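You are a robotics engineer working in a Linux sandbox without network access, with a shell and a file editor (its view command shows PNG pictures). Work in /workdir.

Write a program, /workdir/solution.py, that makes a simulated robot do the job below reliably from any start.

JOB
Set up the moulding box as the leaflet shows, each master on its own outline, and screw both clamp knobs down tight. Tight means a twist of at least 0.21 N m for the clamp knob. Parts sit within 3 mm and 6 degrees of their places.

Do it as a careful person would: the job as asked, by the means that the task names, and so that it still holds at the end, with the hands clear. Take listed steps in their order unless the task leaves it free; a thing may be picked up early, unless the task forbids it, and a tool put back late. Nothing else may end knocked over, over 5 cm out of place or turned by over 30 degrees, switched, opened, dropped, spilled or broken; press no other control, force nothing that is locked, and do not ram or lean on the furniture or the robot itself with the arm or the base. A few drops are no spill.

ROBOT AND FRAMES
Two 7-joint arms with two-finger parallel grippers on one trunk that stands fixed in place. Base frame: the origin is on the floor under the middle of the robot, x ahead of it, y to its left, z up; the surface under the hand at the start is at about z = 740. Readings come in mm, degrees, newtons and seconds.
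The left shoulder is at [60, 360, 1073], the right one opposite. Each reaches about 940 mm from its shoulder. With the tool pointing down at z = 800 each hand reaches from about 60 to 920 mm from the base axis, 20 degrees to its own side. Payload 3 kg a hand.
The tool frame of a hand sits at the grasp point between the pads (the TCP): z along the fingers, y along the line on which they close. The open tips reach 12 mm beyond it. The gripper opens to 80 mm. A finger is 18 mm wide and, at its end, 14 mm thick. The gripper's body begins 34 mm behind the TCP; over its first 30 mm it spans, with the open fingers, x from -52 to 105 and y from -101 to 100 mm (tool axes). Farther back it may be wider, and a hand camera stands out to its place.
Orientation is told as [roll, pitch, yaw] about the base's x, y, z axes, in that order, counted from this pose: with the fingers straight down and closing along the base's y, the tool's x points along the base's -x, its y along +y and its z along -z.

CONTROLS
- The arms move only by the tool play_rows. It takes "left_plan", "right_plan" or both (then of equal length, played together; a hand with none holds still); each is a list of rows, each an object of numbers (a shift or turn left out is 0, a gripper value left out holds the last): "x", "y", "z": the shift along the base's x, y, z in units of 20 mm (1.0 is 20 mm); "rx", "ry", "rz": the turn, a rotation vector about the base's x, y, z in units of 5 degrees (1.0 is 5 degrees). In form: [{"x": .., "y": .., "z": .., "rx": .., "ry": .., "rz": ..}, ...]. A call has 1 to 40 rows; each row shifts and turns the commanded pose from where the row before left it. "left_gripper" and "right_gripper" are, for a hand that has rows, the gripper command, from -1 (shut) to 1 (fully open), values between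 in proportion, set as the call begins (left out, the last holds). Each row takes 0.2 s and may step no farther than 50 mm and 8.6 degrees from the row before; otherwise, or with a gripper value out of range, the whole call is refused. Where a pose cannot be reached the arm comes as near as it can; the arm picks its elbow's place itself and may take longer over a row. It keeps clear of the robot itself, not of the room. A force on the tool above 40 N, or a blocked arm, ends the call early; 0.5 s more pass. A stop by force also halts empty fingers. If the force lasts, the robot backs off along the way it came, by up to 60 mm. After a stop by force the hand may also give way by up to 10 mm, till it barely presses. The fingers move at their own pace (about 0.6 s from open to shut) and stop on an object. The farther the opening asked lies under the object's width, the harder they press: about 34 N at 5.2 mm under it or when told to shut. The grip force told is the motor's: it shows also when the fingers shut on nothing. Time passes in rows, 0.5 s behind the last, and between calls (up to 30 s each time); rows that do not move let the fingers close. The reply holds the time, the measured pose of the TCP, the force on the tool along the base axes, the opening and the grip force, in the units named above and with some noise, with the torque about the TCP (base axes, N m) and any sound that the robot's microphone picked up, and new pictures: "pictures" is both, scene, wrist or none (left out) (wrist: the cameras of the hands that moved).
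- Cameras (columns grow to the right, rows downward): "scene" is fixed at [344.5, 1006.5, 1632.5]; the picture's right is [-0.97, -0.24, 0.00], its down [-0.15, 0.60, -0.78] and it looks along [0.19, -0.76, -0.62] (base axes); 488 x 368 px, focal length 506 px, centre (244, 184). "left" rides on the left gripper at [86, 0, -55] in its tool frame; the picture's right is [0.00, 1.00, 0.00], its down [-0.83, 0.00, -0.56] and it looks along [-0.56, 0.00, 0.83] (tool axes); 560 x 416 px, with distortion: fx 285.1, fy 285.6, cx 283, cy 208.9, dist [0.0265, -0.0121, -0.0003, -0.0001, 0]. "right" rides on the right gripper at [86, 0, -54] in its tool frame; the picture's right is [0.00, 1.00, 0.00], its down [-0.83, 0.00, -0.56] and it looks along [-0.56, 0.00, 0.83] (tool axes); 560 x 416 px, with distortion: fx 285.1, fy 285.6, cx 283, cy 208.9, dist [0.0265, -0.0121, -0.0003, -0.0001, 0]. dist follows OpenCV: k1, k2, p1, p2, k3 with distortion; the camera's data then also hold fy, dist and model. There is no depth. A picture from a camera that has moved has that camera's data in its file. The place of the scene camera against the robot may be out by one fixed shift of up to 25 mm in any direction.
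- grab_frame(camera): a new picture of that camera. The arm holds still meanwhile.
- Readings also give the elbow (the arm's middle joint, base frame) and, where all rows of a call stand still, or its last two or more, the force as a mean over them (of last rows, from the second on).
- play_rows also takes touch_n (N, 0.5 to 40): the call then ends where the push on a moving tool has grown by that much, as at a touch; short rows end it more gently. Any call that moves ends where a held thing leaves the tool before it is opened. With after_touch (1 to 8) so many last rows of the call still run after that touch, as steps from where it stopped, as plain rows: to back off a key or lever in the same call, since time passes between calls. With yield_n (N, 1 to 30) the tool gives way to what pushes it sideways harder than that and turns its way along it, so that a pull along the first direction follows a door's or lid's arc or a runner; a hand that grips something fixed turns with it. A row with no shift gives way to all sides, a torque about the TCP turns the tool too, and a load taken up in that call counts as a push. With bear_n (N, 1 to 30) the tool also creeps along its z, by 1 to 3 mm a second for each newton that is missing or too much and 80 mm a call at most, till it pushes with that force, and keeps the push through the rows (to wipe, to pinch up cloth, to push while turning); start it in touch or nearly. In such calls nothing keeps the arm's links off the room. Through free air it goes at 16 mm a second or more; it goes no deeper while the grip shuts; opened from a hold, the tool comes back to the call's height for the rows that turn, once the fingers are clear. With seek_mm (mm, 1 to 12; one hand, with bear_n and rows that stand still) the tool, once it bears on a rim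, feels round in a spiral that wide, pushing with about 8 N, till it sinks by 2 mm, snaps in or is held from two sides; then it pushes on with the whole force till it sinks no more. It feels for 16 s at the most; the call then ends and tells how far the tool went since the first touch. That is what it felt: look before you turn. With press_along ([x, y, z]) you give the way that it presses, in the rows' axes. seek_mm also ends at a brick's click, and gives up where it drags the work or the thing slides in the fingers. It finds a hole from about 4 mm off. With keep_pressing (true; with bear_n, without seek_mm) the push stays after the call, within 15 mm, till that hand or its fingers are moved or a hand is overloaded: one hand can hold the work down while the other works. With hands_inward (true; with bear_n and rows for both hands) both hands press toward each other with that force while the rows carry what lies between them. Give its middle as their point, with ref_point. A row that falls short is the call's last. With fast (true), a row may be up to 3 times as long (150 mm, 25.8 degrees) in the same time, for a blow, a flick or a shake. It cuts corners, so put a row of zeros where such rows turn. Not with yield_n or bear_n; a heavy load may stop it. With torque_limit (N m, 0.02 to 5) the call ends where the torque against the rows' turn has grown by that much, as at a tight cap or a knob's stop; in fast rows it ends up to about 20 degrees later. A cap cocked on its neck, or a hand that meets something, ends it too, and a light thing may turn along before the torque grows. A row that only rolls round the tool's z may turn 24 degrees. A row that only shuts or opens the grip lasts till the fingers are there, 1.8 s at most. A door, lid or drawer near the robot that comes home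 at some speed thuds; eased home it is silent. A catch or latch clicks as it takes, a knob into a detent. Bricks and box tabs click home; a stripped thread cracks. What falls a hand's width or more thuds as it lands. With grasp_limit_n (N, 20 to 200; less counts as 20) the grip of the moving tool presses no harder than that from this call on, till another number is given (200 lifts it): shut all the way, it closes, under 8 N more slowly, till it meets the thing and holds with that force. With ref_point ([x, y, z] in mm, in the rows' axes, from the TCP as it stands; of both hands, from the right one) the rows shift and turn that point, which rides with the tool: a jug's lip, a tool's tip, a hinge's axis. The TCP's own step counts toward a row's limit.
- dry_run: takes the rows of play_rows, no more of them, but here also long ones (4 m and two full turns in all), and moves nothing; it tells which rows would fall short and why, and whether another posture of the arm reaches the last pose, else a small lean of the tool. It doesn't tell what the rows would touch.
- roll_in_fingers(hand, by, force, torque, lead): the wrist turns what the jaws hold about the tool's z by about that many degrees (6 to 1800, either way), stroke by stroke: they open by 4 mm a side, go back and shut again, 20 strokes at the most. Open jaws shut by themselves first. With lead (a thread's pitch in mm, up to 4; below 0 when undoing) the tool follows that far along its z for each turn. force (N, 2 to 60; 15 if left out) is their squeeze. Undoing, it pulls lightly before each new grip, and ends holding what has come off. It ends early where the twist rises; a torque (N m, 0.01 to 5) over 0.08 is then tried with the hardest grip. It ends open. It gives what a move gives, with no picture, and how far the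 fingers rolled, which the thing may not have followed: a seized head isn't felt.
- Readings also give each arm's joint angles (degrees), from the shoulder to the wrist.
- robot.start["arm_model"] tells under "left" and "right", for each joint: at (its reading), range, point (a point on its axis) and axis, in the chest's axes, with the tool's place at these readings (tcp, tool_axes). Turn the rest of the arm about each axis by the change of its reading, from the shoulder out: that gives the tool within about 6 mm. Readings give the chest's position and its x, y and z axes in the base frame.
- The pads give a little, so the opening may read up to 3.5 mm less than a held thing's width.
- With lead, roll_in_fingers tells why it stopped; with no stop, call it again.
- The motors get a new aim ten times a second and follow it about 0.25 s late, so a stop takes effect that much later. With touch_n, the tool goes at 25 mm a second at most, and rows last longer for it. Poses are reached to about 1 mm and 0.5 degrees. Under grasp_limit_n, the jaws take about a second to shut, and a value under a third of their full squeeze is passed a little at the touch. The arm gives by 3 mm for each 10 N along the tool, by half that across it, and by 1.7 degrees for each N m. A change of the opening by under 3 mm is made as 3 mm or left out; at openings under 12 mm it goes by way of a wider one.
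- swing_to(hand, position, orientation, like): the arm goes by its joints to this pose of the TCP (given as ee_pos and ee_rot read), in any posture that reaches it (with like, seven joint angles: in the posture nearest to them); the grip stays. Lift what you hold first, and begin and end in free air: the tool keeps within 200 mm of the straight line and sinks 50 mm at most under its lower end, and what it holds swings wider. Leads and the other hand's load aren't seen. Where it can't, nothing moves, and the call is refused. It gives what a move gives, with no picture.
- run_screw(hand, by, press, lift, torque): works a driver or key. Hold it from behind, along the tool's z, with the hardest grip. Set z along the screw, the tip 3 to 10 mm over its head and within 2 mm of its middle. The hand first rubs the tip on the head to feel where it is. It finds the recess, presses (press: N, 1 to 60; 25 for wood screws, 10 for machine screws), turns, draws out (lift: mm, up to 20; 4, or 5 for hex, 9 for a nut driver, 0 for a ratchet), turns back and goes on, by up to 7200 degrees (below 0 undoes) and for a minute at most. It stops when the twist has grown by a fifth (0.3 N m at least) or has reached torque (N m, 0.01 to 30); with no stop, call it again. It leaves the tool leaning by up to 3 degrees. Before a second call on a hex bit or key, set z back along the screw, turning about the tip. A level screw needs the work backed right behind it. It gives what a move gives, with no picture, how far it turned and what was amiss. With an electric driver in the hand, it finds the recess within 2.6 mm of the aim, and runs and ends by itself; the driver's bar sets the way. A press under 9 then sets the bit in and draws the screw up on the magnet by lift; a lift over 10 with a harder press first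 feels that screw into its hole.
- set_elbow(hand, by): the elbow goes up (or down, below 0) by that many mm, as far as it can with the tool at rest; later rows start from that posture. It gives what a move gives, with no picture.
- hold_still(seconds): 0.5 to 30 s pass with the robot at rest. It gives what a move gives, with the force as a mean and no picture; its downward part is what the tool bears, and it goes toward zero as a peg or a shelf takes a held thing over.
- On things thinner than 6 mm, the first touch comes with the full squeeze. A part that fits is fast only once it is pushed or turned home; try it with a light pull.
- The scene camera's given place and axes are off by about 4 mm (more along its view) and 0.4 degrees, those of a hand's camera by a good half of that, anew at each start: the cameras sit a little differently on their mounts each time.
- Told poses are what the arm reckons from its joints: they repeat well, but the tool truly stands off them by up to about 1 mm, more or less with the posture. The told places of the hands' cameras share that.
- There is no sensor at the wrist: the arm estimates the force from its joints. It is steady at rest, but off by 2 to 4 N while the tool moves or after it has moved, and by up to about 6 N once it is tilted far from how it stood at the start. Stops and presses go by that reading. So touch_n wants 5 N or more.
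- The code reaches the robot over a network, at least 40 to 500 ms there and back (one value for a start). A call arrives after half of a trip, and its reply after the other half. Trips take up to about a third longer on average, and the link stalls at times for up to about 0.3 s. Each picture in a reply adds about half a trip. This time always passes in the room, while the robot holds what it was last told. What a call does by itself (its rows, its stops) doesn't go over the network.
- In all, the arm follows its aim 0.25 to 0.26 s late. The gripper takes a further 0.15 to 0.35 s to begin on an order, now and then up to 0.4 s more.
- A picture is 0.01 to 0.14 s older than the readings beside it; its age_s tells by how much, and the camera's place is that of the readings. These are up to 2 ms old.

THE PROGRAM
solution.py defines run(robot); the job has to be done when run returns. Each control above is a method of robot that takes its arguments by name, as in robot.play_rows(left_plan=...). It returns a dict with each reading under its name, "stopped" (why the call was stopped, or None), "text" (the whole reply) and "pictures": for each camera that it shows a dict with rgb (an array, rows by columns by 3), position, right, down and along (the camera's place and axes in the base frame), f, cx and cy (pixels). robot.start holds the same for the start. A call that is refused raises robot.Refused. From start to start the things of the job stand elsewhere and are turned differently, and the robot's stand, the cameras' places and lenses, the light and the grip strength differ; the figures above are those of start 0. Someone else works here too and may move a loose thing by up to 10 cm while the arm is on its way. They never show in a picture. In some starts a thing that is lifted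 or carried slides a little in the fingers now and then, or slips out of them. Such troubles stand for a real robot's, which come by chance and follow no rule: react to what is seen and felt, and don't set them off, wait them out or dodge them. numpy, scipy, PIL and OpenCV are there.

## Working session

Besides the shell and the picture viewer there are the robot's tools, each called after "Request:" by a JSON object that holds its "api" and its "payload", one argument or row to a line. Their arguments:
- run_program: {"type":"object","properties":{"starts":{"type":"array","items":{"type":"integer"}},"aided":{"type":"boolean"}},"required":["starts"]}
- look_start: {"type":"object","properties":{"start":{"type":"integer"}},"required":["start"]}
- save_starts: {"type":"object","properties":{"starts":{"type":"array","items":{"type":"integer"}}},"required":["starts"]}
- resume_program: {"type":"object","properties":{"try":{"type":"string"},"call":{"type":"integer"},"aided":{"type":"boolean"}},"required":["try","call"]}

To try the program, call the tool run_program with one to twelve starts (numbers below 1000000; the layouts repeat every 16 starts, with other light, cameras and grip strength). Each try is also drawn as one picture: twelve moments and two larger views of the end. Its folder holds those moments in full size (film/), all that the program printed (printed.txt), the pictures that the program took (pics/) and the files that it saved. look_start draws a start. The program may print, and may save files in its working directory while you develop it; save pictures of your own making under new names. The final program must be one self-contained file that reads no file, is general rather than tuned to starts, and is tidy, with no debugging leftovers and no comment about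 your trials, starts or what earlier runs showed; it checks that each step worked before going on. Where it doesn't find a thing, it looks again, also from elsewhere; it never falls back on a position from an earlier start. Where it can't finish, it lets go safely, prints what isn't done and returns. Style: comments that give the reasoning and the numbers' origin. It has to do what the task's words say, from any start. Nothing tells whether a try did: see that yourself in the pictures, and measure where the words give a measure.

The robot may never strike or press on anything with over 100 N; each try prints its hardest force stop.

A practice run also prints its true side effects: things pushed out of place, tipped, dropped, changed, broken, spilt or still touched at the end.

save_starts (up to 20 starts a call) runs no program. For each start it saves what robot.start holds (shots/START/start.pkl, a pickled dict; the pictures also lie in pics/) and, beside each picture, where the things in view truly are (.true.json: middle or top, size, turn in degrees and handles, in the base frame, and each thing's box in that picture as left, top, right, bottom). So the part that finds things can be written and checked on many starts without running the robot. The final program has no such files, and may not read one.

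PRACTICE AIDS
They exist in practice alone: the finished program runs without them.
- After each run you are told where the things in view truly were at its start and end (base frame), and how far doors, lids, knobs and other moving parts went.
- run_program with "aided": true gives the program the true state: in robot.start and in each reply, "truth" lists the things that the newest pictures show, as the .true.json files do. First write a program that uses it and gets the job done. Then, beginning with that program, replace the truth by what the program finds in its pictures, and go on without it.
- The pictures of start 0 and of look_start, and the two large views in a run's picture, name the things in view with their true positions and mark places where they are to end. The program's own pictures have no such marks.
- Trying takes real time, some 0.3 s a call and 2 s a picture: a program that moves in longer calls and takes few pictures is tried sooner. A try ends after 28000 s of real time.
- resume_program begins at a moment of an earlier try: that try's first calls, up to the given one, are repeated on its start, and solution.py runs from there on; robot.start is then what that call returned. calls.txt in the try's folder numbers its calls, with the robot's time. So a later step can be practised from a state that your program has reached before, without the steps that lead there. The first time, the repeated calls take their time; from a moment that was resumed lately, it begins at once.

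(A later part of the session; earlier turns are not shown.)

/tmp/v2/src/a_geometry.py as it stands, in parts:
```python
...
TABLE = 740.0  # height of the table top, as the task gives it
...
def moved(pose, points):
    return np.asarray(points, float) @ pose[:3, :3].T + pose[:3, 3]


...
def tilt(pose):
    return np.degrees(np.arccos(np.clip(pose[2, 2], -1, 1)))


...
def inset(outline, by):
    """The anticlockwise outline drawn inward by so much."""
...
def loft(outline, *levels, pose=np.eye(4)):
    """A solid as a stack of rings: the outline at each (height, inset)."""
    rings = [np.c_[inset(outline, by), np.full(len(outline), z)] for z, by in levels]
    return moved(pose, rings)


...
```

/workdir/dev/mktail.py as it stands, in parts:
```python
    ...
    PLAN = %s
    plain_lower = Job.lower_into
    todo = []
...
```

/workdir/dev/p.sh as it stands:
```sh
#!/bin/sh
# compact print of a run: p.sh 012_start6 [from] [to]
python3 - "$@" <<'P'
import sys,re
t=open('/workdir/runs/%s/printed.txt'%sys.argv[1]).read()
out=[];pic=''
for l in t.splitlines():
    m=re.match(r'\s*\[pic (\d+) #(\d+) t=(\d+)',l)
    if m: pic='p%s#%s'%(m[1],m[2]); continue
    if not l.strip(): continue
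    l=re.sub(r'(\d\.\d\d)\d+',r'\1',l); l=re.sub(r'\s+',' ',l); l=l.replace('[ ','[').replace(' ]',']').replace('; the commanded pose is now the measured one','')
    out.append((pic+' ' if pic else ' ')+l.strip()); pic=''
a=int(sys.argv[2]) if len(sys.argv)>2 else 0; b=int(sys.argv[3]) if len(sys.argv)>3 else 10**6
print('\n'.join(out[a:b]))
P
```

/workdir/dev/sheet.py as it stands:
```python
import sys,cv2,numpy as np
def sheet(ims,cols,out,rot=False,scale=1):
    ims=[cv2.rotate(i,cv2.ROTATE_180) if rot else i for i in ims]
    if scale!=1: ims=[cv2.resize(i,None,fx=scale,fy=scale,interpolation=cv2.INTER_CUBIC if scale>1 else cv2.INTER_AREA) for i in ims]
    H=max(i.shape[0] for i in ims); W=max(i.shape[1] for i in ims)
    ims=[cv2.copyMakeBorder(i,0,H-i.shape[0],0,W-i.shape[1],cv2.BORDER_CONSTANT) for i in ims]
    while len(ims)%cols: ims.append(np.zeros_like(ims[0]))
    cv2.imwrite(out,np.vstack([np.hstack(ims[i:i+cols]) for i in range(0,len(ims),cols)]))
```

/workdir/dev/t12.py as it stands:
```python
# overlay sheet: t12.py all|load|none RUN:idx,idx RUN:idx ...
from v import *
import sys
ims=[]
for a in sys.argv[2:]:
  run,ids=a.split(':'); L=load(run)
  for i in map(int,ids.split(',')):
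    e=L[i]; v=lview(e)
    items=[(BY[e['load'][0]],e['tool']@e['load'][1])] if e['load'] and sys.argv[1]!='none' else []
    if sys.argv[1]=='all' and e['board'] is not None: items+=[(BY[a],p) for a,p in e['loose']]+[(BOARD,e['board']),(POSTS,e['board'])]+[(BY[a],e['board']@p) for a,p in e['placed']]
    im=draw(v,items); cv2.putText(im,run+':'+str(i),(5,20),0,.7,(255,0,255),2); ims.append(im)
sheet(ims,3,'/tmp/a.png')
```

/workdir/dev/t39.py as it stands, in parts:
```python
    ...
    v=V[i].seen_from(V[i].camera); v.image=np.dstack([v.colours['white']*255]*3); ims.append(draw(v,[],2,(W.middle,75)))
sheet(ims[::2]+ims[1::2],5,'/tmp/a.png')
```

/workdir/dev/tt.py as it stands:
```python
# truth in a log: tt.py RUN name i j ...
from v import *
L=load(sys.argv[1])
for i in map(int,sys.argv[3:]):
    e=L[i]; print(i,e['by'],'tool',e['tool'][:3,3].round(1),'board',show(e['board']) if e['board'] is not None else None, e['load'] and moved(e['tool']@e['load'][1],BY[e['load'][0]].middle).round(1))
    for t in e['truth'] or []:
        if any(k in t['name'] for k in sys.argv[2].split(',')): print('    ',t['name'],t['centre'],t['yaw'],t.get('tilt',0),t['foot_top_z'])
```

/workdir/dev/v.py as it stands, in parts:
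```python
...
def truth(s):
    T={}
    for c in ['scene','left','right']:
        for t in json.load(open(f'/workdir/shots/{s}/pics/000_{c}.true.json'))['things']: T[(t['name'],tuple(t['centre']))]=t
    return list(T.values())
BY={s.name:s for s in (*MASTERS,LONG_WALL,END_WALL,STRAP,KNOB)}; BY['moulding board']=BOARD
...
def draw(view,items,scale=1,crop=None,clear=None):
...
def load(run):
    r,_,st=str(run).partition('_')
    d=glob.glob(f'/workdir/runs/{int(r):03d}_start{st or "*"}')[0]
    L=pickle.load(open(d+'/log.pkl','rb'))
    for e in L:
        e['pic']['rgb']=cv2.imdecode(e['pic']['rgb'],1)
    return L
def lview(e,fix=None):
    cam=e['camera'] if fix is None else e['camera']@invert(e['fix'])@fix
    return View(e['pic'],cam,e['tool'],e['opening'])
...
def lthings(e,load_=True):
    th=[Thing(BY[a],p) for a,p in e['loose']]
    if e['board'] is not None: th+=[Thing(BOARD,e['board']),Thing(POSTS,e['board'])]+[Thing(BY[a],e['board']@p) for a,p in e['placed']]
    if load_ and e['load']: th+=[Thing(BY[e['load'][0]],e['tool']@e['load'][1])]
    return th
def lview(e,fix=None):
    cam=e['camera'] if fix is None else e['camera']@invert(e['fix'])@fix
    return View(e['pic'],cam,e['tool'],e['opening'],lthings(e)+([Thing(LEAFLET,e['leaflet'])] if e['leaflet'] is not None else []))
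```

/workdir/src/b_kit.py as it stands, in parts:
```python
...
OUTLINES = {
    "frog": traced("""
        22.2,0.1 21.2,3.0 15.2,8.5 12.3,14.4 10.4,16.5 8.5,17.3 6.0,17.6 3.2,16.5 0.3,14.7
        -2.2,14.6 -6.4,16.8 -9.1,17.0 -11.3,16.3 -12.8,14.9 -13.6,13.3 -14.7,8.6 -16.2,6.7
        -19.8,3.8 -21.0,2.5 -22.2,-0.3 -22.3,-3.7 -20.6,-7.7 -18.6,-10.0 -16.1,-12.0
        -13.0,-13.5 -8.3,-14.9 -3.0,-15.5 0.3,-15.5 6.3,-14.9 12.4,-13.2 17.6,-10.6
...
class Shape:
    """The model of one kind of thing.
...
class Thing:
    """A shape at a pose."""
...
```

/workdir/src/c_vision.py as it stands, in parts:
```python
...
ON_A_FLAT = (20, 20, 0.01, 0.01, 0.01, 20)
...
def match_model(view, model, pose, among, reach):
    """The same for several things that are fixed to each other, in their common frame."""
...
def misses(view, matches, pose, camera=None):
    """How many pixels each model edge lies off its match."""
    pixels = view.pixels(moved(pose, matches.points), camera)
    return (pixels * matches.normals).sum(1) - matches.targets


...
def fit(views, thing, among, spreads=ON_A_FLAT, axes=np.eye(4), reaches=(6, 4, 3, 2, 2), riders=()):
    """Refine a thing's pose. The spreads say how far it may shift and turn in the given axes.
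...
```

```bash
cd /workdir; dev/p.sh 014_start215 | grep -v "firm \|slid \|^ board\|#[0-9]* board\|calibrate\|found 0\|^ \[" | cut -c1-150 | head -70; grep -A1 "^#22[1-5] " runs/014_start212/replies.txt | cut -c1-520
```

```text
p3#10 find board [659.1 50.9 740.] -93.7 [0.77 0.59 4793.25]
p10#34 take butterfly master right cost 7.2 lean 0 [-0.2 1. 0.] [-0. -0. -1.2] [0.75 0.74 389.07]
 width 42.1 for 42.7 43.6 [1.4 -0.1 0.1]
 SABOTAGE ('butterfly', 'tumble')
 Trouble: the butterfly master slipped out of the fingers.
p13#49 guess butterfly master [680. -433. 748.] tilt 180 [0.82 0.79 642.75]
p16#57 [680.2 -432.7 750.5] tilt 180 [0.92 0.86 858.63] 0.43
 examined butterfly master [680.8 -432.9 748.] tilt 180 -58 [0.65 0.61 855.8] support 0.0
p17#60 take heart master right cost 7.4 lean 0 [0.4 -0.6 0.] [-0. -0. -0.6] [0.89 0.84 406.85]
 width 36.8 for 37.7 43.4 [0.6 0.2 -0.7]
 SABOTAGE ('heart', 'tumble')
 Trouble: the heart master slipped out of the fingers.
p20#75 guess heart master [636. -307. 758.] tilt 90 [0.9 0.9 489.53]
p23#83 [636.1 -306.2 757.7] tilt 90 [0.93 0.92 709.28] 0.46
 examined heart master [636.2 -306.2 757.5] tilt 90 -78 [0.93 0.92 701.56] support 0.0
p24#86 take frog master right cost 8.2 lean 0 [-0.2 0.8 -0.] [0. -0. 0.3] [0.74 0.73 333.42]
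 width 37.7 for 38.5 42.8 [1. -0.7 0.1]
 stopped [-0.25 0.61 -0.45] high 0.2
 placed frog master [-0.35 -0.33 -0.43] [-0.2 0. 0.2] [0.92 0.91 326.21]
 detour butterfly master 30.2 direct inf
p28#104 take butterfly master right cost 30.2 lean 30 [-1.9 1.7 1.4] [0.8 0.1 -2.3] [0.81 0.81 397.76]
 Trouble: the fingers met something at the butterfly master.
p31#115 guess butterfly master [680. -433. 750.] tilt 179 [0.87 0.83 534.84]
p34#123 [680.5 -432.6 750.1] tilt 179 [0.91 0.86 854.29] 0.43
 examined butterfly master [680.9 -432.7 748.] tilt 180 -58 [0.71 0.67 851.68] support 0.0
 detour heart master 23.3 direct inf
p35#126 take heart master right cost 23.3 lean 30 [0.2 0.2 0.3] [-0.3 0.3 -0.3] [0.8 0.75 443.54]
 width 43.3 for 44.4 42.8 [0.3 -0.4 0.1]
 set down heart master [570.4 -214.6 751.5] [0.4 -0.6 -0.2] tilt 10
p39#147 [574.4 -213.1 748.8] tilt 0 [0.88 0.88 817.01] 0.88
 examined heart master [574.3 -213.1 748.8] tilt 0 -61 [0.88 0.88 815.93] support 0.0
p40#150 take heart master right cost 6.5 lean 0 [-1. 0.5 0.] [0. 0. 2.] [0.84 0.83 409.63]
 width 37.0 for 37.7 43.1 [0. 0.3 0.1]
 stopped [-0.92 0.38 4.43] high 3.9
 RUB 0 [-2.32 0.58 0.53] high 0.0 stopped in row 5 (right hand): it sank and bears again, or is held from two sides
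 placed heart master [-0.05 0.6 0.64] [0.8 0.9 -0.5] [0.94 0.88 424.93]
 detour butterfly master 29.9 direct inf
p44#168 take butterfly master right cost 29.9 lean 30 [0.5 2.7 1.1] [1. 0.7 0.4] [0.68 0.67 371.02]
 Trouble: the fingers met something at the butterfly master.
p47#180 guess butterfly master [680. -433. 749.] tilt 179 [0.88 0.84 546.81]
p50#188 [680.4 -432.8 750.] tilt 180 [0.91 0.86 860.59] 0.43
 examined butterfly master [680.7 -433.2 748.] tilt 180 -59 [0.72 0.67 856.16] support 0.0
 detour butterfly master 30.3 direct inf
p51#191 take butterfly master right cost 30.3 lean 30 [-1.9 1.1 1.7] [0.4 0.1 -0.9] [0.82 0.8 397.08]
 width 29.3 for 40.3 43.0 [0.5 -0.1 -0.5]
 Trouble: the fingers did not close on the butterfly master as they should.
p54#205 guess butterfly master [686. -437. 749.] tilt 179 [0.86 0.84 536.89]
p57#213 [685.5 -436.4 750.3] tilt 179 [0.89 0.85 850.34] 0.42
 examined butterfly master [685.9 -436.4 748.] tilt 180 -31 [0.67 0.65 824.95] support 0.0
 detour butterfly master 30.8 direct inf
p58#216 take butterfly master right cost 30.8 lean 55 [0.3 0.1 0.4] [0. 0.1 -0.2] [0.87 0.84 339.76]
 width 27.3 for 33.7 42.9 [-0.3 -0.9 0.1]
 Trouble: the fingers did not close on the butterfly master as they should.
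p61#230 guess butterfly master [683. -435. 750.] tilt 179 [0.87 0.84 530.59]
p64#238 [683.4 -435.1 750.] tilt 180 [0.92 0.88 817.59] 0.44
 examined butterfly master [683.8 -435.2 748.] tilt 180 -45 [0.73 0.69 817.31] support 0.0
 detour butterfly master 30.8 direct inf
p65#241 take butterfly master right cost 30.8 lean 55 [0. 0.1 0.5] [-0. 0.1 -0.1] [0.88 0.84 344.]
 width 27.6 for 33.7 43.0 [-0.3 -0.5 -0.2]
 Trouble: the fingers did not close on the butterfly master as they should.
p68#254 guess butterfly master [682. -433. 749.] tilt 178 [0.86 0.82 534.36]
p71#262 [681.9 -433.2 750.2] tilt 179 [0.92 0.87 845.16] 0.43
 examined butterfly master [682.4 -433.2 748.] tilt 180 -57 [0.7 0.66 842.17] support 0.0
 detour butterfly master 30.5 direct inf
p72#265 take butterfly master right cost 30.5 lean 30 [1.1 2.5 1.] [1. 0.4 1.2] [0.74 0.74 377.67]
 Trouble: the fingers met something at the butterfly master.
p75#277 guess butterfly master [682. -433. 749.] tilt 179 [0.87 0.82 542.62]
p78#285 [681.8 -433.2 750.3] tilt 179 [0.92 0.87 844.51] 0.44
 examined butterfly master [682.2 -433.2 748.] tilt 180 -57 [0.67 0.63 842.95] support 0.0
 detour butterfly master 30.8 direct inf
#221 grab_frame {'camera': 'left'}
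#222 play_rows {'left_plan': 2}
    t: 478.1 | left_ee_pos: [559.9, 177.9, 795.3] | left_ee_rot: [0.3, 55.1, 152.4] | left_ft_force: [-3.0, 0.4, 1.1] | left_ft_torque: [-0.01, 0.07, -0.11] | left_width: 53.1 | left_grasp_force: 0.0 | left_joint angles: [62.5, 33.0, -38.7, 137.2, 163.6, 41.9, 29.4] | left joints allow a turn about the tool's z of: [280.0, -90.0]
#223 play_rows {'left_plan': 12, 'touch_n': 8}
    t: 480.3 | left_ee_pos: [561.0, 179.0, 778.1] | left_ee_rot: [0.2, 55.0, 151.8] | left_ft_force: [-2.7, -0.8, 1.2] | left_ft_torque: [0.07, 0.07, -0.1] | left_width: 53.1 | left_grasp_force: 0.0 | left_joint angles: [74.5, 43.7, -47.9, 137.1, 163.8, 47.1, 40.9] | left hand out of reach, approached as far as the arm can: row 8 (row 8: joint 5 at its end (1 is at the shoulder); short by 4.0 mm and 0.0 degrees) | left joints allow a turn about the tool's z of: [270.0, -100.0]
#224 play_rows {'left_plan': 5}
    t: 481.9 | left_ee_pos: [560.1, 178.8, 832.9] | left_ee_rot: [0.2, 55.0, 151.8] | left_ft_force: [-1.0, 0.1, -0.2] | left_ft_torque: [-0.06, 0.15, -0.26] | left_width: 53.1 | left_grasp_force: 0.1 | left_joint angles: [78.0, 33.5, -53.4, 139.6, 158.5, 40.6, 39.4] | left joints allow a turn about the tool's z of: [310.0, -100.0]
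#225 play_rows {'left_plan': 1, 'left_gripper': 1.0}
    t: 483.1 | left_ee_pos: [560.1, 178.9, 832.9] | left_ee_rot: [0.3, 55.0, 151.8] | left_ft_force: [-1.2, 0.3, -0.2] | left_mean force: [-1.18, 0.22, -0.14] | left_ft_torque: [-0.06, 0.14, -0.26] | left_width: 80.1 | left_grasp_force: 0.1 | left_joint angles: [78.0, 33.5, -53.4, 139.6, 158.5, 40.6, 39.4] | left joints allow a turn about the tool's z of: [310.0, -100.0]
```

```bash
cd /workdir/dev; export OMP_NUM_THREADS=1; python3 - <<'P'
from v import *
for t in truth(0):
    if 'master' in t['name'] or 'knob' in t['name'] or 'strap' in t['name']: print(t)
L=load('14_215')
for i in (16,23,34): 
    for t in L[i]['truth']:
        if 'master' in t['name']: print(i,{k:t[k] for k in t if k in('name','centre','foot_top_z','size','tilt','yaw')})
L=load('14_212')
for i in (25,62,74,189,199): 
    for t in L[i]['truth']:
        if 'frog' in t['name'] or ('knob' in t['name'] and i>100): print(i,{k:t[k] for k in t if k in('name','centre','foot_top_z','size','tilt','yaw')})
P
cat t33.py; python3 t33.py 014 | head -80
```

```text
{'name': 'frog master', 'centre': [647.0, -378.0, 749.0], 'size': [44.0, 33.0, 18.0], 'yaw': -129.0, 'tilt': 0, 'foot_top_z': [740.0, 758.0], 'box': [242, 201, 268, 226]}
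{'name': 'heart master', 'centre': [888.0, -273.0, 749.0], 'size': [44.0, 36.0, 19.0], 'yaw': 2.0, 'tilt': 0, 'foot_top_z': [740.0, 759.0], 'box': [303, 301, 321, 322]}
{'name': 'butterfly master', 'centre': [518.0, -271.0, 749.0], 'size': [44.0, 31.0, 19.0], 'yaw': -138.0, 'tilt': 0, 'foot_top_z': [740.0, 759.0], 'box': [312, 117, 346, 152]}
{'name': 'clamp strap', 'centre': [478.0, 99.0, 745.0], 'size': [68.0, 26.0, 10.0], 'yaw': -102.0, 'tilt': 0, 'foot_top_z': [740.0, 750.0]}
{'name': 'clamp strap', 'centre': [717.0, -219.0, 745.0], 'size': [68.0, 26.0, 10.0], 'yaw': -159.0, 'tilt': 0, 'foot_top_z': [740.0, 750.0], 'box': [336, 229, 360, 263]}
{'name': 'clamp knob', 'centre': [794.0, -170.0, 748.0], 'size': [32.0, 32.0, 17.0], 'yaw': 156.0, 'tilt': 0, 'foot_top_z': [740.0, 757.0], 'box': [362, 273, 381, 289]}
{'name': 'clamp knob', 'centre': [928.0, -202.0, 748.0], 'size': [32.0, 32.0, 17.0], 'yaw': 2.0, 'tilt': 0, 'foot_top_z': [740.0, 757.0], 'box': [337, 317, 353, 332]}
16 {'name': 'frog master', 'centre': [511.0, -187.0, 749.0], 'size': [44.0, 33.0, 18.0], 'yaw': 48.0, 'tilt': 0, 'foot_top_z': [740.0, 758.0]}
16 {'name': 'heart master', 'centre': [595.0, -202.0, 749.0], 'size': [44.0, 36.0, 19.0], 'yaw': 104.0, 'tilt': 0, 'foot_top_z': [740.0, 759.0]}
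16 {'name': 'butterfly master', 'centre': [679.0, -432.0, 749.0], 'size': [44.0, 31.0, 19.0], 'yaw': -59.0, 'tilt': 180, 'foot_top_z': [740.0, 759.0]}
23 {'name': 'frog master', 'centre': [511.0, -187.0, 749.0], 'size': [44.0, 33.0, 18.0], 'yaw': 48.0, 'tilt': 0, 'foot_top_z': [740.0, 758.0]}
23 {'name': 'heart master', 'centre': [635.0, -306.0, 757.0], 'size': [44.0, 36.0, 19.0], 'yaw': -78.0, 'tilt': 90, 'foot_top_z': [739.0, 776.0]}
23 {'name': 'butterfly master', 'centre': [679.0, -432.0, 749.0], 'size': [44.0, 31.0, 19.0], 'yaw': -59.0, 'tilt': 180, 'foot_top_z': [740.0, 759.0]}
34 {'name': 'frog master', 'centre': [663.0, 102.0, 768.0], 'size': [44.0, 33.0, 18.0], 'yaw': -94.0, 'tilt': 0, 'foot_top_z': [759.0, 777.0]}
34 {'name': 'heart master', 'centre': [635.0, -306.0, 757.0], 'size': [44.0, 36.0, 19.0], 'yaw': -78.0, 'tilt': 90, 'foot_top_z': [739.0, 776.0]}
34 {'name': 'butterfly master', 'centre': [679.0, -432.0, 749.0], 'size': [44.0, 31.0, 19.0], 'yaw': -59.0, 'tilt': 180, 'foot_top_z': [740.0, 759.0]}
25 {'name': 'frog master', 'centre': [568.0, 175.0, 749.0], 'size': [44.0, 33.0, 18.0], 'yaw': 91.0, 'tilt': 180, 'foot_top_z': [740.0, 758.0]}
62 {'name': 'frog master', 'centre': [568.0, 175.0, 749.0], 'size': [44.0, 33.0, 18.0], 'yaw': 91.0, 'tilt': 180, 'foot_top_z': [740.0, 758.0]}
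74 {'name': 'frog master', 'centre': [635.0, -145.0, 758.0], 'size': [44.0, 33.0, 18.0], 'yaw': -162.0, 'tilt': 90, 'foot_top_z': [731.0, 786.0]}
199 {'name': 'frog master', 'centre': [708.0, 193.0, 768.0], 'size': [44.0, 33.0, 18.0], 'yaw': -88.0, 'tilt': 0, 'foot_top_z': [759.0, 777.0]}
199 {'name': 'clamp knob', 'centre': [713.0, 21.0, 816.0], 'size': [32.0, 32.0, 17.0], 'yaw': 75.0, 'tilt': 0, 'foot_top_z': [808.0, 825.0]}
199 {'name': 'clamp knob', 'centre': [570.0, -117.0, 756.0], 'size': [32.0, 32.0, 17.0], 'yaw': 61.0, 'tilt': 90, 'foot_top_z': [734.0, 779.0]}
# put-ins: height by the arm's own readings, seek displacement in tool axes
from v import *
import re,os
np.set_printoptions(suppress=True,precision=1,linewidth=200)
SEAT={'master':19,'wall':14,'strap':58,'knob':75.5}
rows={}
for d in sorted(glob.glob('/workdir/runs/%s_*'%sys.argv[1])):
    txt=open(d+'/replies.txt').read().split('\n#'); calls=[]
    for c in txt:
        m=re.search(r'(\w+)_ee_pos: (\[.*?\]) \| \w+_ee_rot: (\[.*?\])',c)
        calls.append((c.split('\n')[0], m and shift(*eval(m[2]))@turn(*eval(m[3]))@DOWN))
    pr=open(d+'/printed.txt').read()
    takes=[(int(m[1]),m[2]) for m in re.finditer(r'#(\d+) t=\d+\]\ntake (\w+ \w+)',pr)]
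    for k,(n,name) in enumerate(takes):
        end=takes[k+1][0] if k+1<len(takes) else len(calls)
        seg=calls[n:end]
        g=[i for i,c in enumerate(seg) if "gripper': -1.0" in c[0]]
        if not g: continue
        G=seg[g[0]][1]
        f=[i for i,c in enumerate(seg) if i>g[0] and 'touch_n' in c[0] and c[1] is not None]
        if not f: continue
        F=seg[f[0]][1]; kind=name.split()[1]
        s=''
        if f[0]+1<len(seg) and 'seek' in seg[f[0]+1][0] and seg[f[0]+1][1] is not None:
            S=seg[f[0]+1][1]; s=' seek -> %.1f tool xy %s'%(S[2,3]-G[2,3]-SEAT[kind],(F[:3,:3].T@(S-F)[:3,3])[:2])
        rows.setdefault(name if kind=='wall' else kind,[]).append('%s:%.1f%s'%(d.split('start')[1],F[2,3]-G[2,3]-SEAT[kind],s))
for k,v in rows.items(): print(k,' | '.join(v)); print()
master 208:3.1 seek -> 0.2 tool xy [1.7 0. ] | 208:-0.1 | 208:3.9 seek -> 0.4 tool xy [-0.7 -0.4] | 209:0.3 | 209:0.1 | 209:4.4 seek -> 0.1 tool xy [-1.4 -1.5] | 211:4.6 seek -> -0.2 tool xy [-1.5 -1. ] | 211:0.1 | 211:0.0 | 212:-38.0 | 212:-42.1 | 212:0.3 | 212:-13.8 | 212:-21.8 | 212:1.1 seek -> 0.7 tool xy [ 1.9 -5.4] | 212:-18.9 | 212:6.4 seek -> 2.5 tool xy [ 0.7 -1.1] | 212:-18.8 | 212:8.9 seek -> 4.6 tool xy [ 1.8 -0.6] | 213:4.2 seek -> 0.1 tool xy [-0.1  2. ] | 213:-0.2 | 213:5.1 seek -> 0.2 tool xy [3.9 4.1] | 214:4.4 seek -> 0.0 tool xy [0.5 2.2] | 214:0.0 | 214:-0.1 | 215:0.2 | 215:-17.3 | 215:3.9 seek -> 0.0 tool xy [-0.8  1.2] | 217:-0.3 | 217:-0.3 | 217:-19.0 | 217:0.0 | 218:0.0 | 218:0.1 | 218:-19.3 | 218:-0.2 | 219:0.0 | 219:0.1 | 219:-19.2 | 219:-0.2 | 220:4.2 seek -> -0.1 tool xy [-1.6 -2. ] | 220:0.0 | 220:-0.5

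long wall 208:2.1 seek -> -0.2 tool xy [ 2.7 -2.3] | 208:145.3 | 209:0.0 | 209:1.9 seek -> -0.1 tool xy [1.7 1.2] | 211:0.2 | 211:0.0 | 212:0.0 | 212:1.5 seek -> -0.5 tool xy [ 2.9 -4.4] | 213:-0.4 | 213:0.0 | 214:-0.1 | 214:-0.2 | 217:0.1 | 217:-0.3 | 218:3.1 seek -> 3.0 tool xy [ 4.1 -1.9] | 218:-14.0 | 218:-0.1 | 219:0.1 | 219:0.1 | 220:2.8 seek -> -0.3 tool xy [ 1.1 -3.1] | 220:0.1

end wall 209:4.7 seek -> 0.3 tool xy [3.  0.3] | 209:69.8 | 209:-32.2 | 209:-0.1 | 211:32.7 | 211:14.5 seek -> 13.4 tool xy [ 0.9 -4.5] | 211:-32.9 | 211:14.6 seek -> 12.0 tool xy [-1.3 -4.5] | 212:-0.4 | 212:0.0 | 213:4.3 seek -> 2.0 tool xy [ 5.3 -1.3] | 213:4.2 seek -> 0.0 tool xy [2.8 0.4] | 214:4.4 seek -> 1.6 tool xy [ 1.6 -0.5] | 214:4.8 seek -> 0.0 tool xy [0.5 1.2] | 217:4.2 seek -> 0.2 tool xy [1.3 0.1] | 217:4.0 seek -> 1.0 tool xy [3.9 0.2] | 218:-0.4 | 218:-0.4 | 219:-0.2 | 219:-0.2 | 220:-0.1 | 220:0.3

strap 209:-0.1 | 209:0.0 | 212:0.0 | 212:0.0 | 213:0.1 | 213:-58.1 | 213:0.5 | 214:0.2 | 214:9.6 seek -> -0.2 tool xy [1.3 2. ] | 217:-0.1 | 217:-0.2 | 218:0.0 | 218:0.0 | 219:-0.3 | 219:0.1 | 220:0.3 | 220:0.0

knob 209:0.0 | 209:0.6 | 212:-0.1 | 212:-70.0 | 212:-76.6 | 212:-0.2 | 213:8.2 seek -> -0.6 tool xy [-0.8  2.1] | 213:-0.1 | 214:-0.1 | 214:-69.0 | 214:-76.2 | 214:-0.3 | 217:8.8 seek -> 0.0 tool xy [-1.2  1.8] | 217:-0.2 | 218:-0.3 | 218:0.1 | 219:-0.1 | 219:-75.4 | 219:-0.2 | 220:-0.2 | 220:-75.4 | 220:7.3 seek -> -0.6 tool xy [ 3.  -8.3]
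```

```bash
cd /workdir/dev; export OMP_NUM_THREADS=1; cat > t41.py <<'P'
# refine master heights from close views (take / load / placed)
from v import *
import sys,itertools,os
from scipy.optimize import minimize
name=sys.argv[1]; S=BY[name+' master']
cases=[]
for d in sorted(glob.glob('/workdir/runs/01[34]_*')):
    if not os.path.exists(d+'/log.pkl'): continue
    L=load(d.split('/')[-1].replace('_start','_'))
    n=0
    for i,e in enumerate(L):
        if e['by']=='lower_into' and e['load'] and e['load'][0]==S.name and L[i-1]['by']=='take':
            t=L[i-1]; th=[p for a,p in t['loose'] if a==S.name]
            if th and tilt(th[0])<1 and abs(th[0][2,3]-TABLE)<.1:
                cases.append(('take',lview(t),th[0],[x for x in lthings(t) if x.shape is not S]))
                cases.append(('load',lview(e),e['tool']@e['load'][1],[]))
            break
print(len(cases)); cases=cases[:36]
def shape_of(h0,h1,bev,ins):
    s=Shape(S.name,'ochre',[loft(inset(OUTLINES[name],ins),(0,0),(h0,0),(h1,bev))]); return s
def rate(p):
    s=shape_of(*p); out={'take':[],'load':[]}
    for kind,v,pose,among in cases:
        f=fit([v],Thing(s,pose),among,ON_A_FLAT if kind=='take' else (2,1,.05,.3,.5,2),np.eye(4) if kind=='take' else v.tool,reaches=(6,4,3,2))
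        m=match_model(v,[Thing(s,np.eye(4))],f.pose,among,3)
        r=np.minimum(np.abs(misses(v,m,f.pose)),2); w=m.sizes*m.steps
        out[kind].append(((r*w).sum()/w.sum(),f.sharp))
    return np.r_[np.median(out['take'],0),np.median(out['load'],0)]
base={'frog':(15,16.5,1),'heart':(16.5,17.5,.8),'butterfly':(14,16,1.4)}[name]
np.set_printoptions(precision=3,suppress=True)
for dh in (-1,0,.7,1.4,2.1):
    for ins in (-.1,.2,.5):
        print(name,dh,ins,rate((base[0]+dh,base[1]+dh,base[2],ins)),flush=True)
P
(python3 t41.py butterfly > /tmp/b.txt &  python3 t41.py frog > /tmp/f.txt; wait; python3 t41.py heart > /tmp/h.txt); cat /tmp/b.txt /tmp/f.txt /tmp/h.txt
```

```text
42
butterfly -1 -0.1 [0.495 0.82  0.574 0.799]
butterfly -1 0.2 [0.768 0.743 0.77  0.693]
butterfly -1 0.5 [1.054 0.552 1.064 0.55 ]
butterfly 0 -0.1 [0.537 0.802 0.669 0.756]
butterfly 0 0.2 [0.525 0.822 0.645 0.793]
butterfly 0 0.5 [0.81  0.697 0.705 0.767]
butterfly 0.7 -0.1 [0.735 0.706 0.84  0.592]
butterfly 0.7 0.2 [0.513 0.806 0.865 0.656]
butterfly 0.7 0.5 [0.666 0.767 0.85  0.69 ]
butterfly 1.4 -0.1 [0.875 0.623 0.824 0.596]
butterfly 1.4 0.2 [0.686 0.739 0.884 0.599]
butterfly 1.4 0.5 [0.636 0.772 0.988 0.569]
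butterfly 2.1 -0.1 [0.946 0.572 0.671 0.571]
butterfly 2.1 0.2 [0.731 0.658 0.798 0.605]
butterfly 2.1 0.5 [0.678 0.75  0.903 0.555]
42
frog -1 -0.1 [0.521 0.776 0.81  0.631]
frog -1 0.2 [0.542 0.778 0.866 0.578]
frog -1 0.5 [0.821 0.69  0.939 0.547]
frog 0 -0.1 [0.762 0.68  0.63  0.735]
frog 0 0.2 [0.54  0.778 0.736 0.713]
frog 0 0.5 [0.617 0.775 0.884 0.63 ]
frog 0.7 -0.1 [0.897 0.584 0.639 0.717]
frog 0.7 0.2 [0.661 0.717 0.661 0.721]
frog 0.7 0.5 [0.596 0.774 0.724 0.717]
frog 1.4 -0.1 [1.056 0.518 0.885 0.544]
frog 1.4 0.2 [0.802 0.652 0.757 0.635]
frog 1.4 0.5 [0.671 0.735 0.7   0.697]
frog 2.1 -0.1 [1.053 0.487 0.816 0.497]
frog 2.1 0.2 [0.951 0.601 0.859 0.513]
frog 2.1 0.5 [0.752 0.682 0.921 0.535]
42
heart -1 -0.1 [0.456 0.85  0.732 0.783]
heart -1 0.2 [0.731 0.725 0.974 0.537]
heart -1 0.5 [0.903 0.616 1.086 0.481]
heart 0 -0.1 [0.385 0.866 0.395 0.899]
heart 0 0.2 [0.43  0.863 0.409 0.872]
heart 0 0.5 [0.769 0.722 0.707 0.782]
heart 0.7 -0.1 [0.612 0.781 0.83  0.663]
heart 0.7 0.2 [0.348 0.876 0.553 0.85 ]
heart 0.7 0.5 [0.544 0.831 0.557 0.837]
heart 1.4 -0.1 [0.812 0.667 0.837 0.526]
heart 1.4 0.2 [0.483 0.811 0.987 0.554]
heart 1.4 0.5 [0.443 0.86  0.904 0.627]
heart 2.1 -0.1 [0.876 0.599 0.756 0.528]
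heart 2.1 0.2 [0.682 0.728 0.743 0.528]
heart 2.1 0.5 [0.508 0.819 0.847 0.532]
```

```bash
cd /workdir/dev; export OMP_NUM_THREADS=1; cat > t42.py <<'P'
from v import *
import sys,os
ims=[]
for name in ('butterfly','frog'):
  S=BY[name+' master']; n=0
  for d in sorted(glob.glob('/workdir/runs/014_*'))[::3]:
    L=load(d.split('/')[-1].replace('_start','_'))
    for i,e in enumerate(L):
        if e['by']=='lower_into' and e['load'] and e['load'][0]==S.name and L[i-1]['by']=='take' and n<2:
            t=L[i-1]; th=[p for a,p in t['loose'] if a==S.name]
            v=lview(t); f=fit([v],Thing(S,th[0]),[]); ims.append(draw(v,[(S,f.pose)],4,(moved(f.pose,S.middle),65)))
            v=lview(e); f=fit([v],Thing(S,e['tool']@e['load'][1]),[],(2,1,.05,.3,.5,2),v.tool); ims.append(draw(v,[(S,f.pose)],4,(moved(f.pose,S.middle),65)))
            n+=1
            break
sheet(ims,4,'/tmp/a.png')
P
python3 t42.py
```

```text
(no output)
```

View /tmp/a.png

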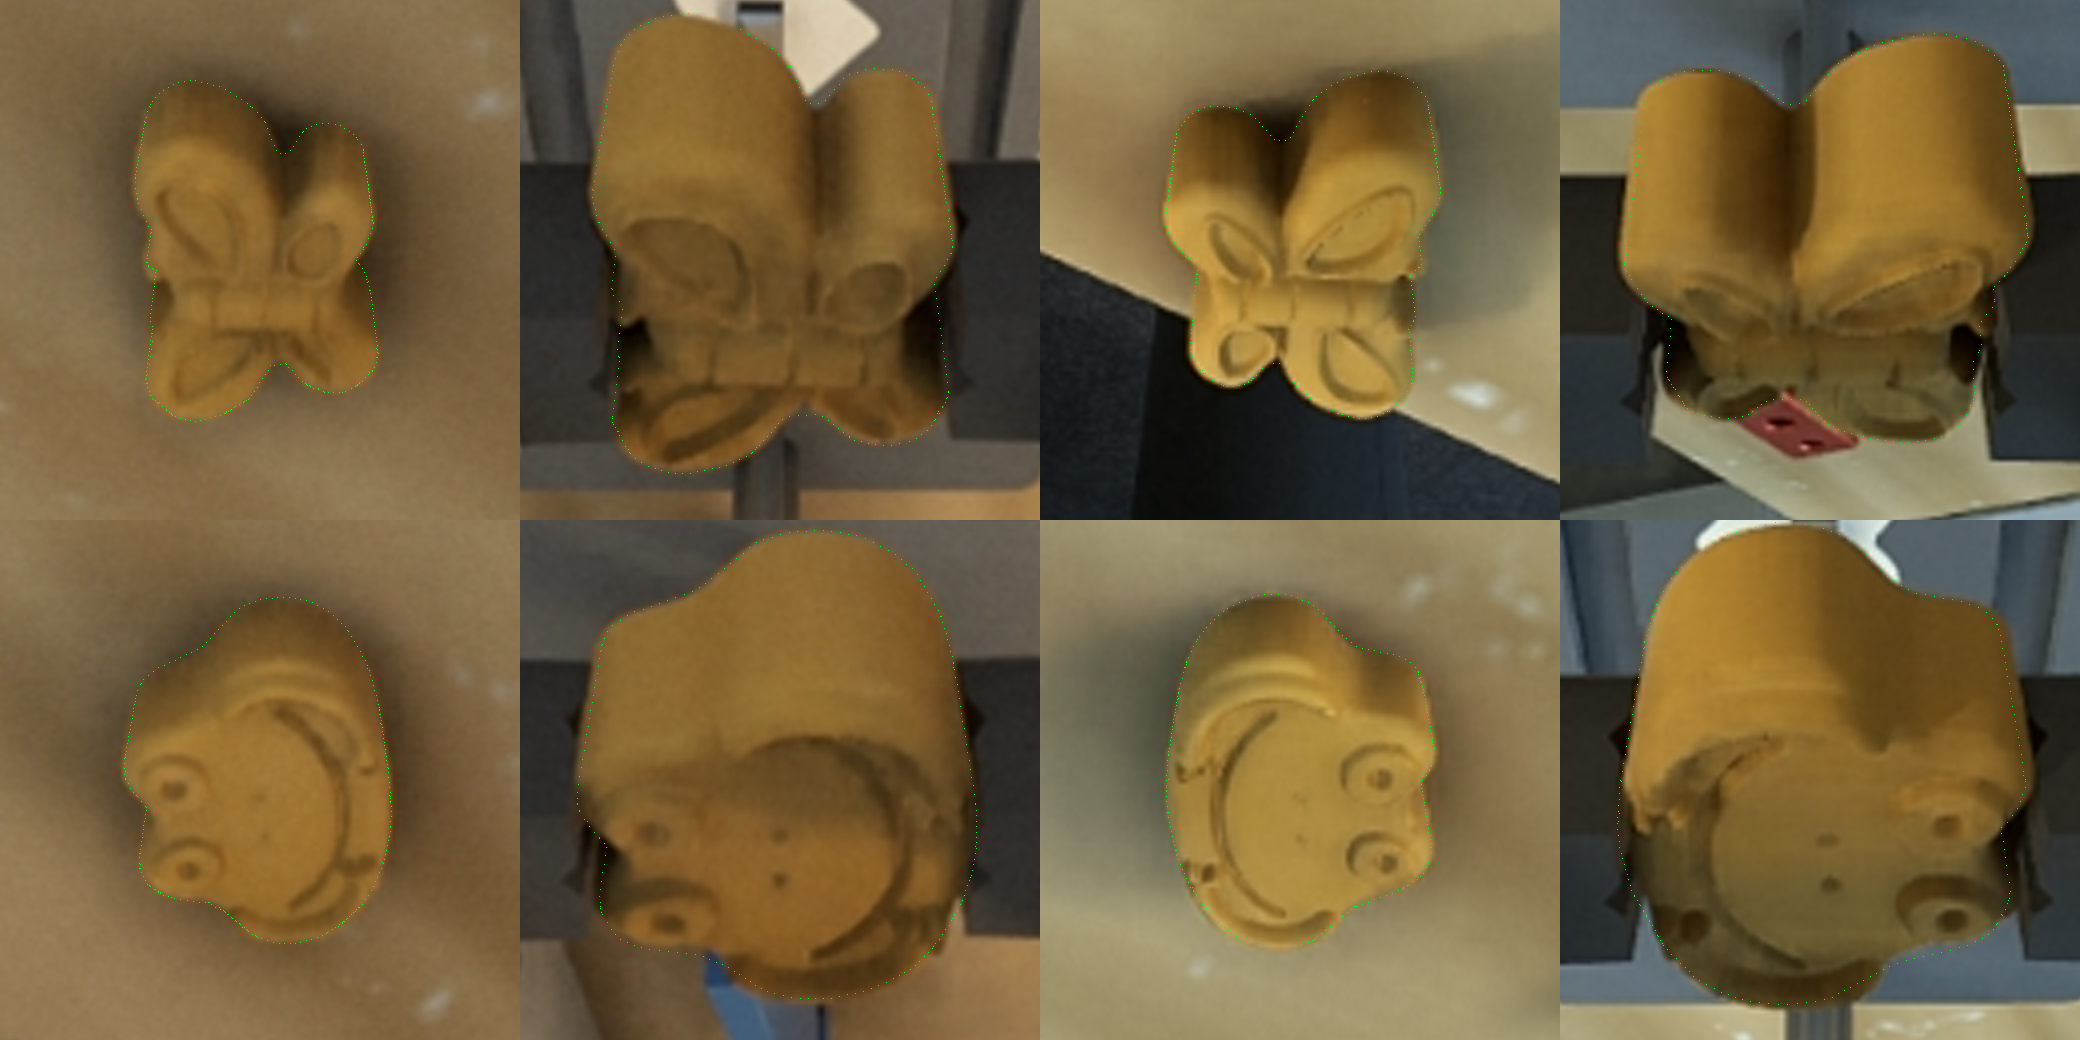

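```bash
cd /workdir; grep -h "examined" runs/01[34]_*/printed.txt | sed 's/  */ /g; s/\[ /[/g' | awk '{print}' | sed -E 's/ examined //; s/(\.[0-9]{2})[0-9]+/\1/g' | cut -c1-100 | sort | awk 'NR%1==0' | python3 -c "
import sys,re
rows=[]
for l in sys.stdin:
    m=re.match(r'(\w+ \w+) \[(.*?)\] tilt (\d+) \S+ \[(\S+) (\S+)',l)
    if m: rows.append((float(m[4]),float(m[5]),m[1],m[3],m[2]))
for r in sorted(rows)[:32]: print(r)
print(len(rows))
"; dev/p.sh 014_start212 | grep "found.*long"; grep -c "not in its place" runs/01[34]_*/printed.txt | grep -v ":0"; cd dev; python3 tt.py 14_212 long 9 123 124 125 126; python3 t12.py all 14_212:123,124,125,126,130,134
```

```text
(0.2, 0.1, 'clamp knob', '0', '435.6 60. 748.5')
(0.27, 0.09, 'long wall', '159', '633.1 -112.5 776. ')
(0.28, 0.19, 'long wall', '100', '929.2 -119.9 862.2')
(0.28, 0.24, 'clamp knob', '36', '667.3 -13. 794.7')
(0.29, 0.17, 'clamp knob', '0', '432.4 -162.3 748.5')
(0.32, 0.17, 'clamp knob', '0', '433.2 -118. 748.5')
(0.33, 0.3, 'long wall', '66', '596.3 -511.3 908.1')
(0.36, 0.34, 'clamp knob', '90', '733.5 70. 755.6')
(0.38, 0.33, 'clamp knob', '9', '699.3 -37.8 738.5')
(0.41, 0.29, 'clamp knob', '78', '998.9 758.9 844.8')
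(0.44, 0.41, 'clamp knob', '53', '635.4 170.4 801.9')
(0.45, 0.39, 'clamp knob', '12', '641.5 21.2 773.8')
(0.45, 0.44, 'clamp knob', '48', '674.1 -61.6 755.7')
(0.48, 0.45, 'long wall', '18', '655.9 75.9 745.7')
(0.51, 0.45, 'clamp knob', '23', '671.6 93.8 801.6')
(0.51, 0.47, 'clamp knob', '48', '615.3 -76.6 810.5')
(0.52, 0.51, 'clamp knob', '35', '675. -59.8 754.1')
(0.53, 0.49, 'clamp knob', '46', '617. -76.9 808.3')
(0.62, 0.48, 'long wall', '154', '646.9 -46.1 759.9')
(0.65, 0.61, 'butterfly master', '180', '680.8 -432.9 748. ')
(0.66, 0.62, 'butterfly master', '180', '682. -432.9 748. ')
(0.67, 0.63, 'butterfly master', '180', '682.2 -433.2 748. ')
(0.67, 0.65, 'butterfly master', '180', '685.9 -436.4 748. ')
(0.7, 0.66, 'butterfly master', '180', '682.4 -433.2 748. ')
(0.71, 0.67, 'butterfly master', '180', '680.9 -432.7 748. ')
(0.71, 0.68, 'butterfly master', '180', '682.2 -432.8 748. ')
(0.72, 0.67, 'butterfly master', '180', '680.7 -433.2 748. ')
(0.73, 0.65, 'clamp knob', '90', '569.3 -118.6 756. ')
(0.73, 0.69, 'butterfly master', '180', '683.8 -435.2 748. ')
(0.74, 0.7, 'butterfly master', '180', '682.1 -432.7 748. ')
(0.75, 0.74, 'butterfly master', '0', '860.2 -262.8 748. ')
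(0.77, 0.74, 'butterfly master', '0', '856.9 -263.4 748. ')
79
 found 0.4 long wall [688.8 431.8 762.] 89.3 [0.94 0.73 528.92]
 found 0.4 long wall [666.4 95.5 762.] 93.6 [0.61 0.57 1132.51]
9 views_round tool [699.1 105.9 915.4] board [721.0 140.2 740.0] rpy [-0.0 0.0 -86.2] None
     long wall [689.0, 432.0, 762.0] -91.0 0 [740.0, 784.0]
     long wall [798.0, 467.0, 762.0] -111.0 0 [740.0, 784.0]
123 take tool [665.  120.4 831.4] board [711.5 139.2 740.5] rpy [-0.0 -0.0 -87.7] None
     long wall [689.0, 432.0, 762.0] -91.0 0 [740.0, 784.0]
     long wall [798.0, 467.0, 762.0] -111.0 0 [740.0, 784.0]
124 views_round tool [676.5 160.2 970.2] board [711.5 139.2 740.5] rpy [-0.0 -0.0 -87.7] None
     long wall [689.0, 432.0, 762.0] -91.0 0 [740.0, 784.0]
     long wall [798.0, 467.0, 762.0] -111.0 0 [740.0, 784.0]
125 views_round tool [606.5 120.9 969.9] board [711.5 139.2 740.5] rpy [-0.0 -0.0 -87.7] None
     long wall [689.0, 432.0, 762.0] -91.0 0 [740.0, 784.0]
     long wall [798.0, 467.0, 762.0] -111.0 0 [740.0, 784.0]
126 views_round tool [625.3  44.3 969.7] board [711.5 139.2 740.5] rpy [-0.0 -0.0 -87.7] None
     long wall [689.0, 432.0, 762.0] -91.0 0 [740.0, 784.0]
     long wall [798.0, 467.0, 762.0] -111.0 0 [740.0, 784.0]
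```

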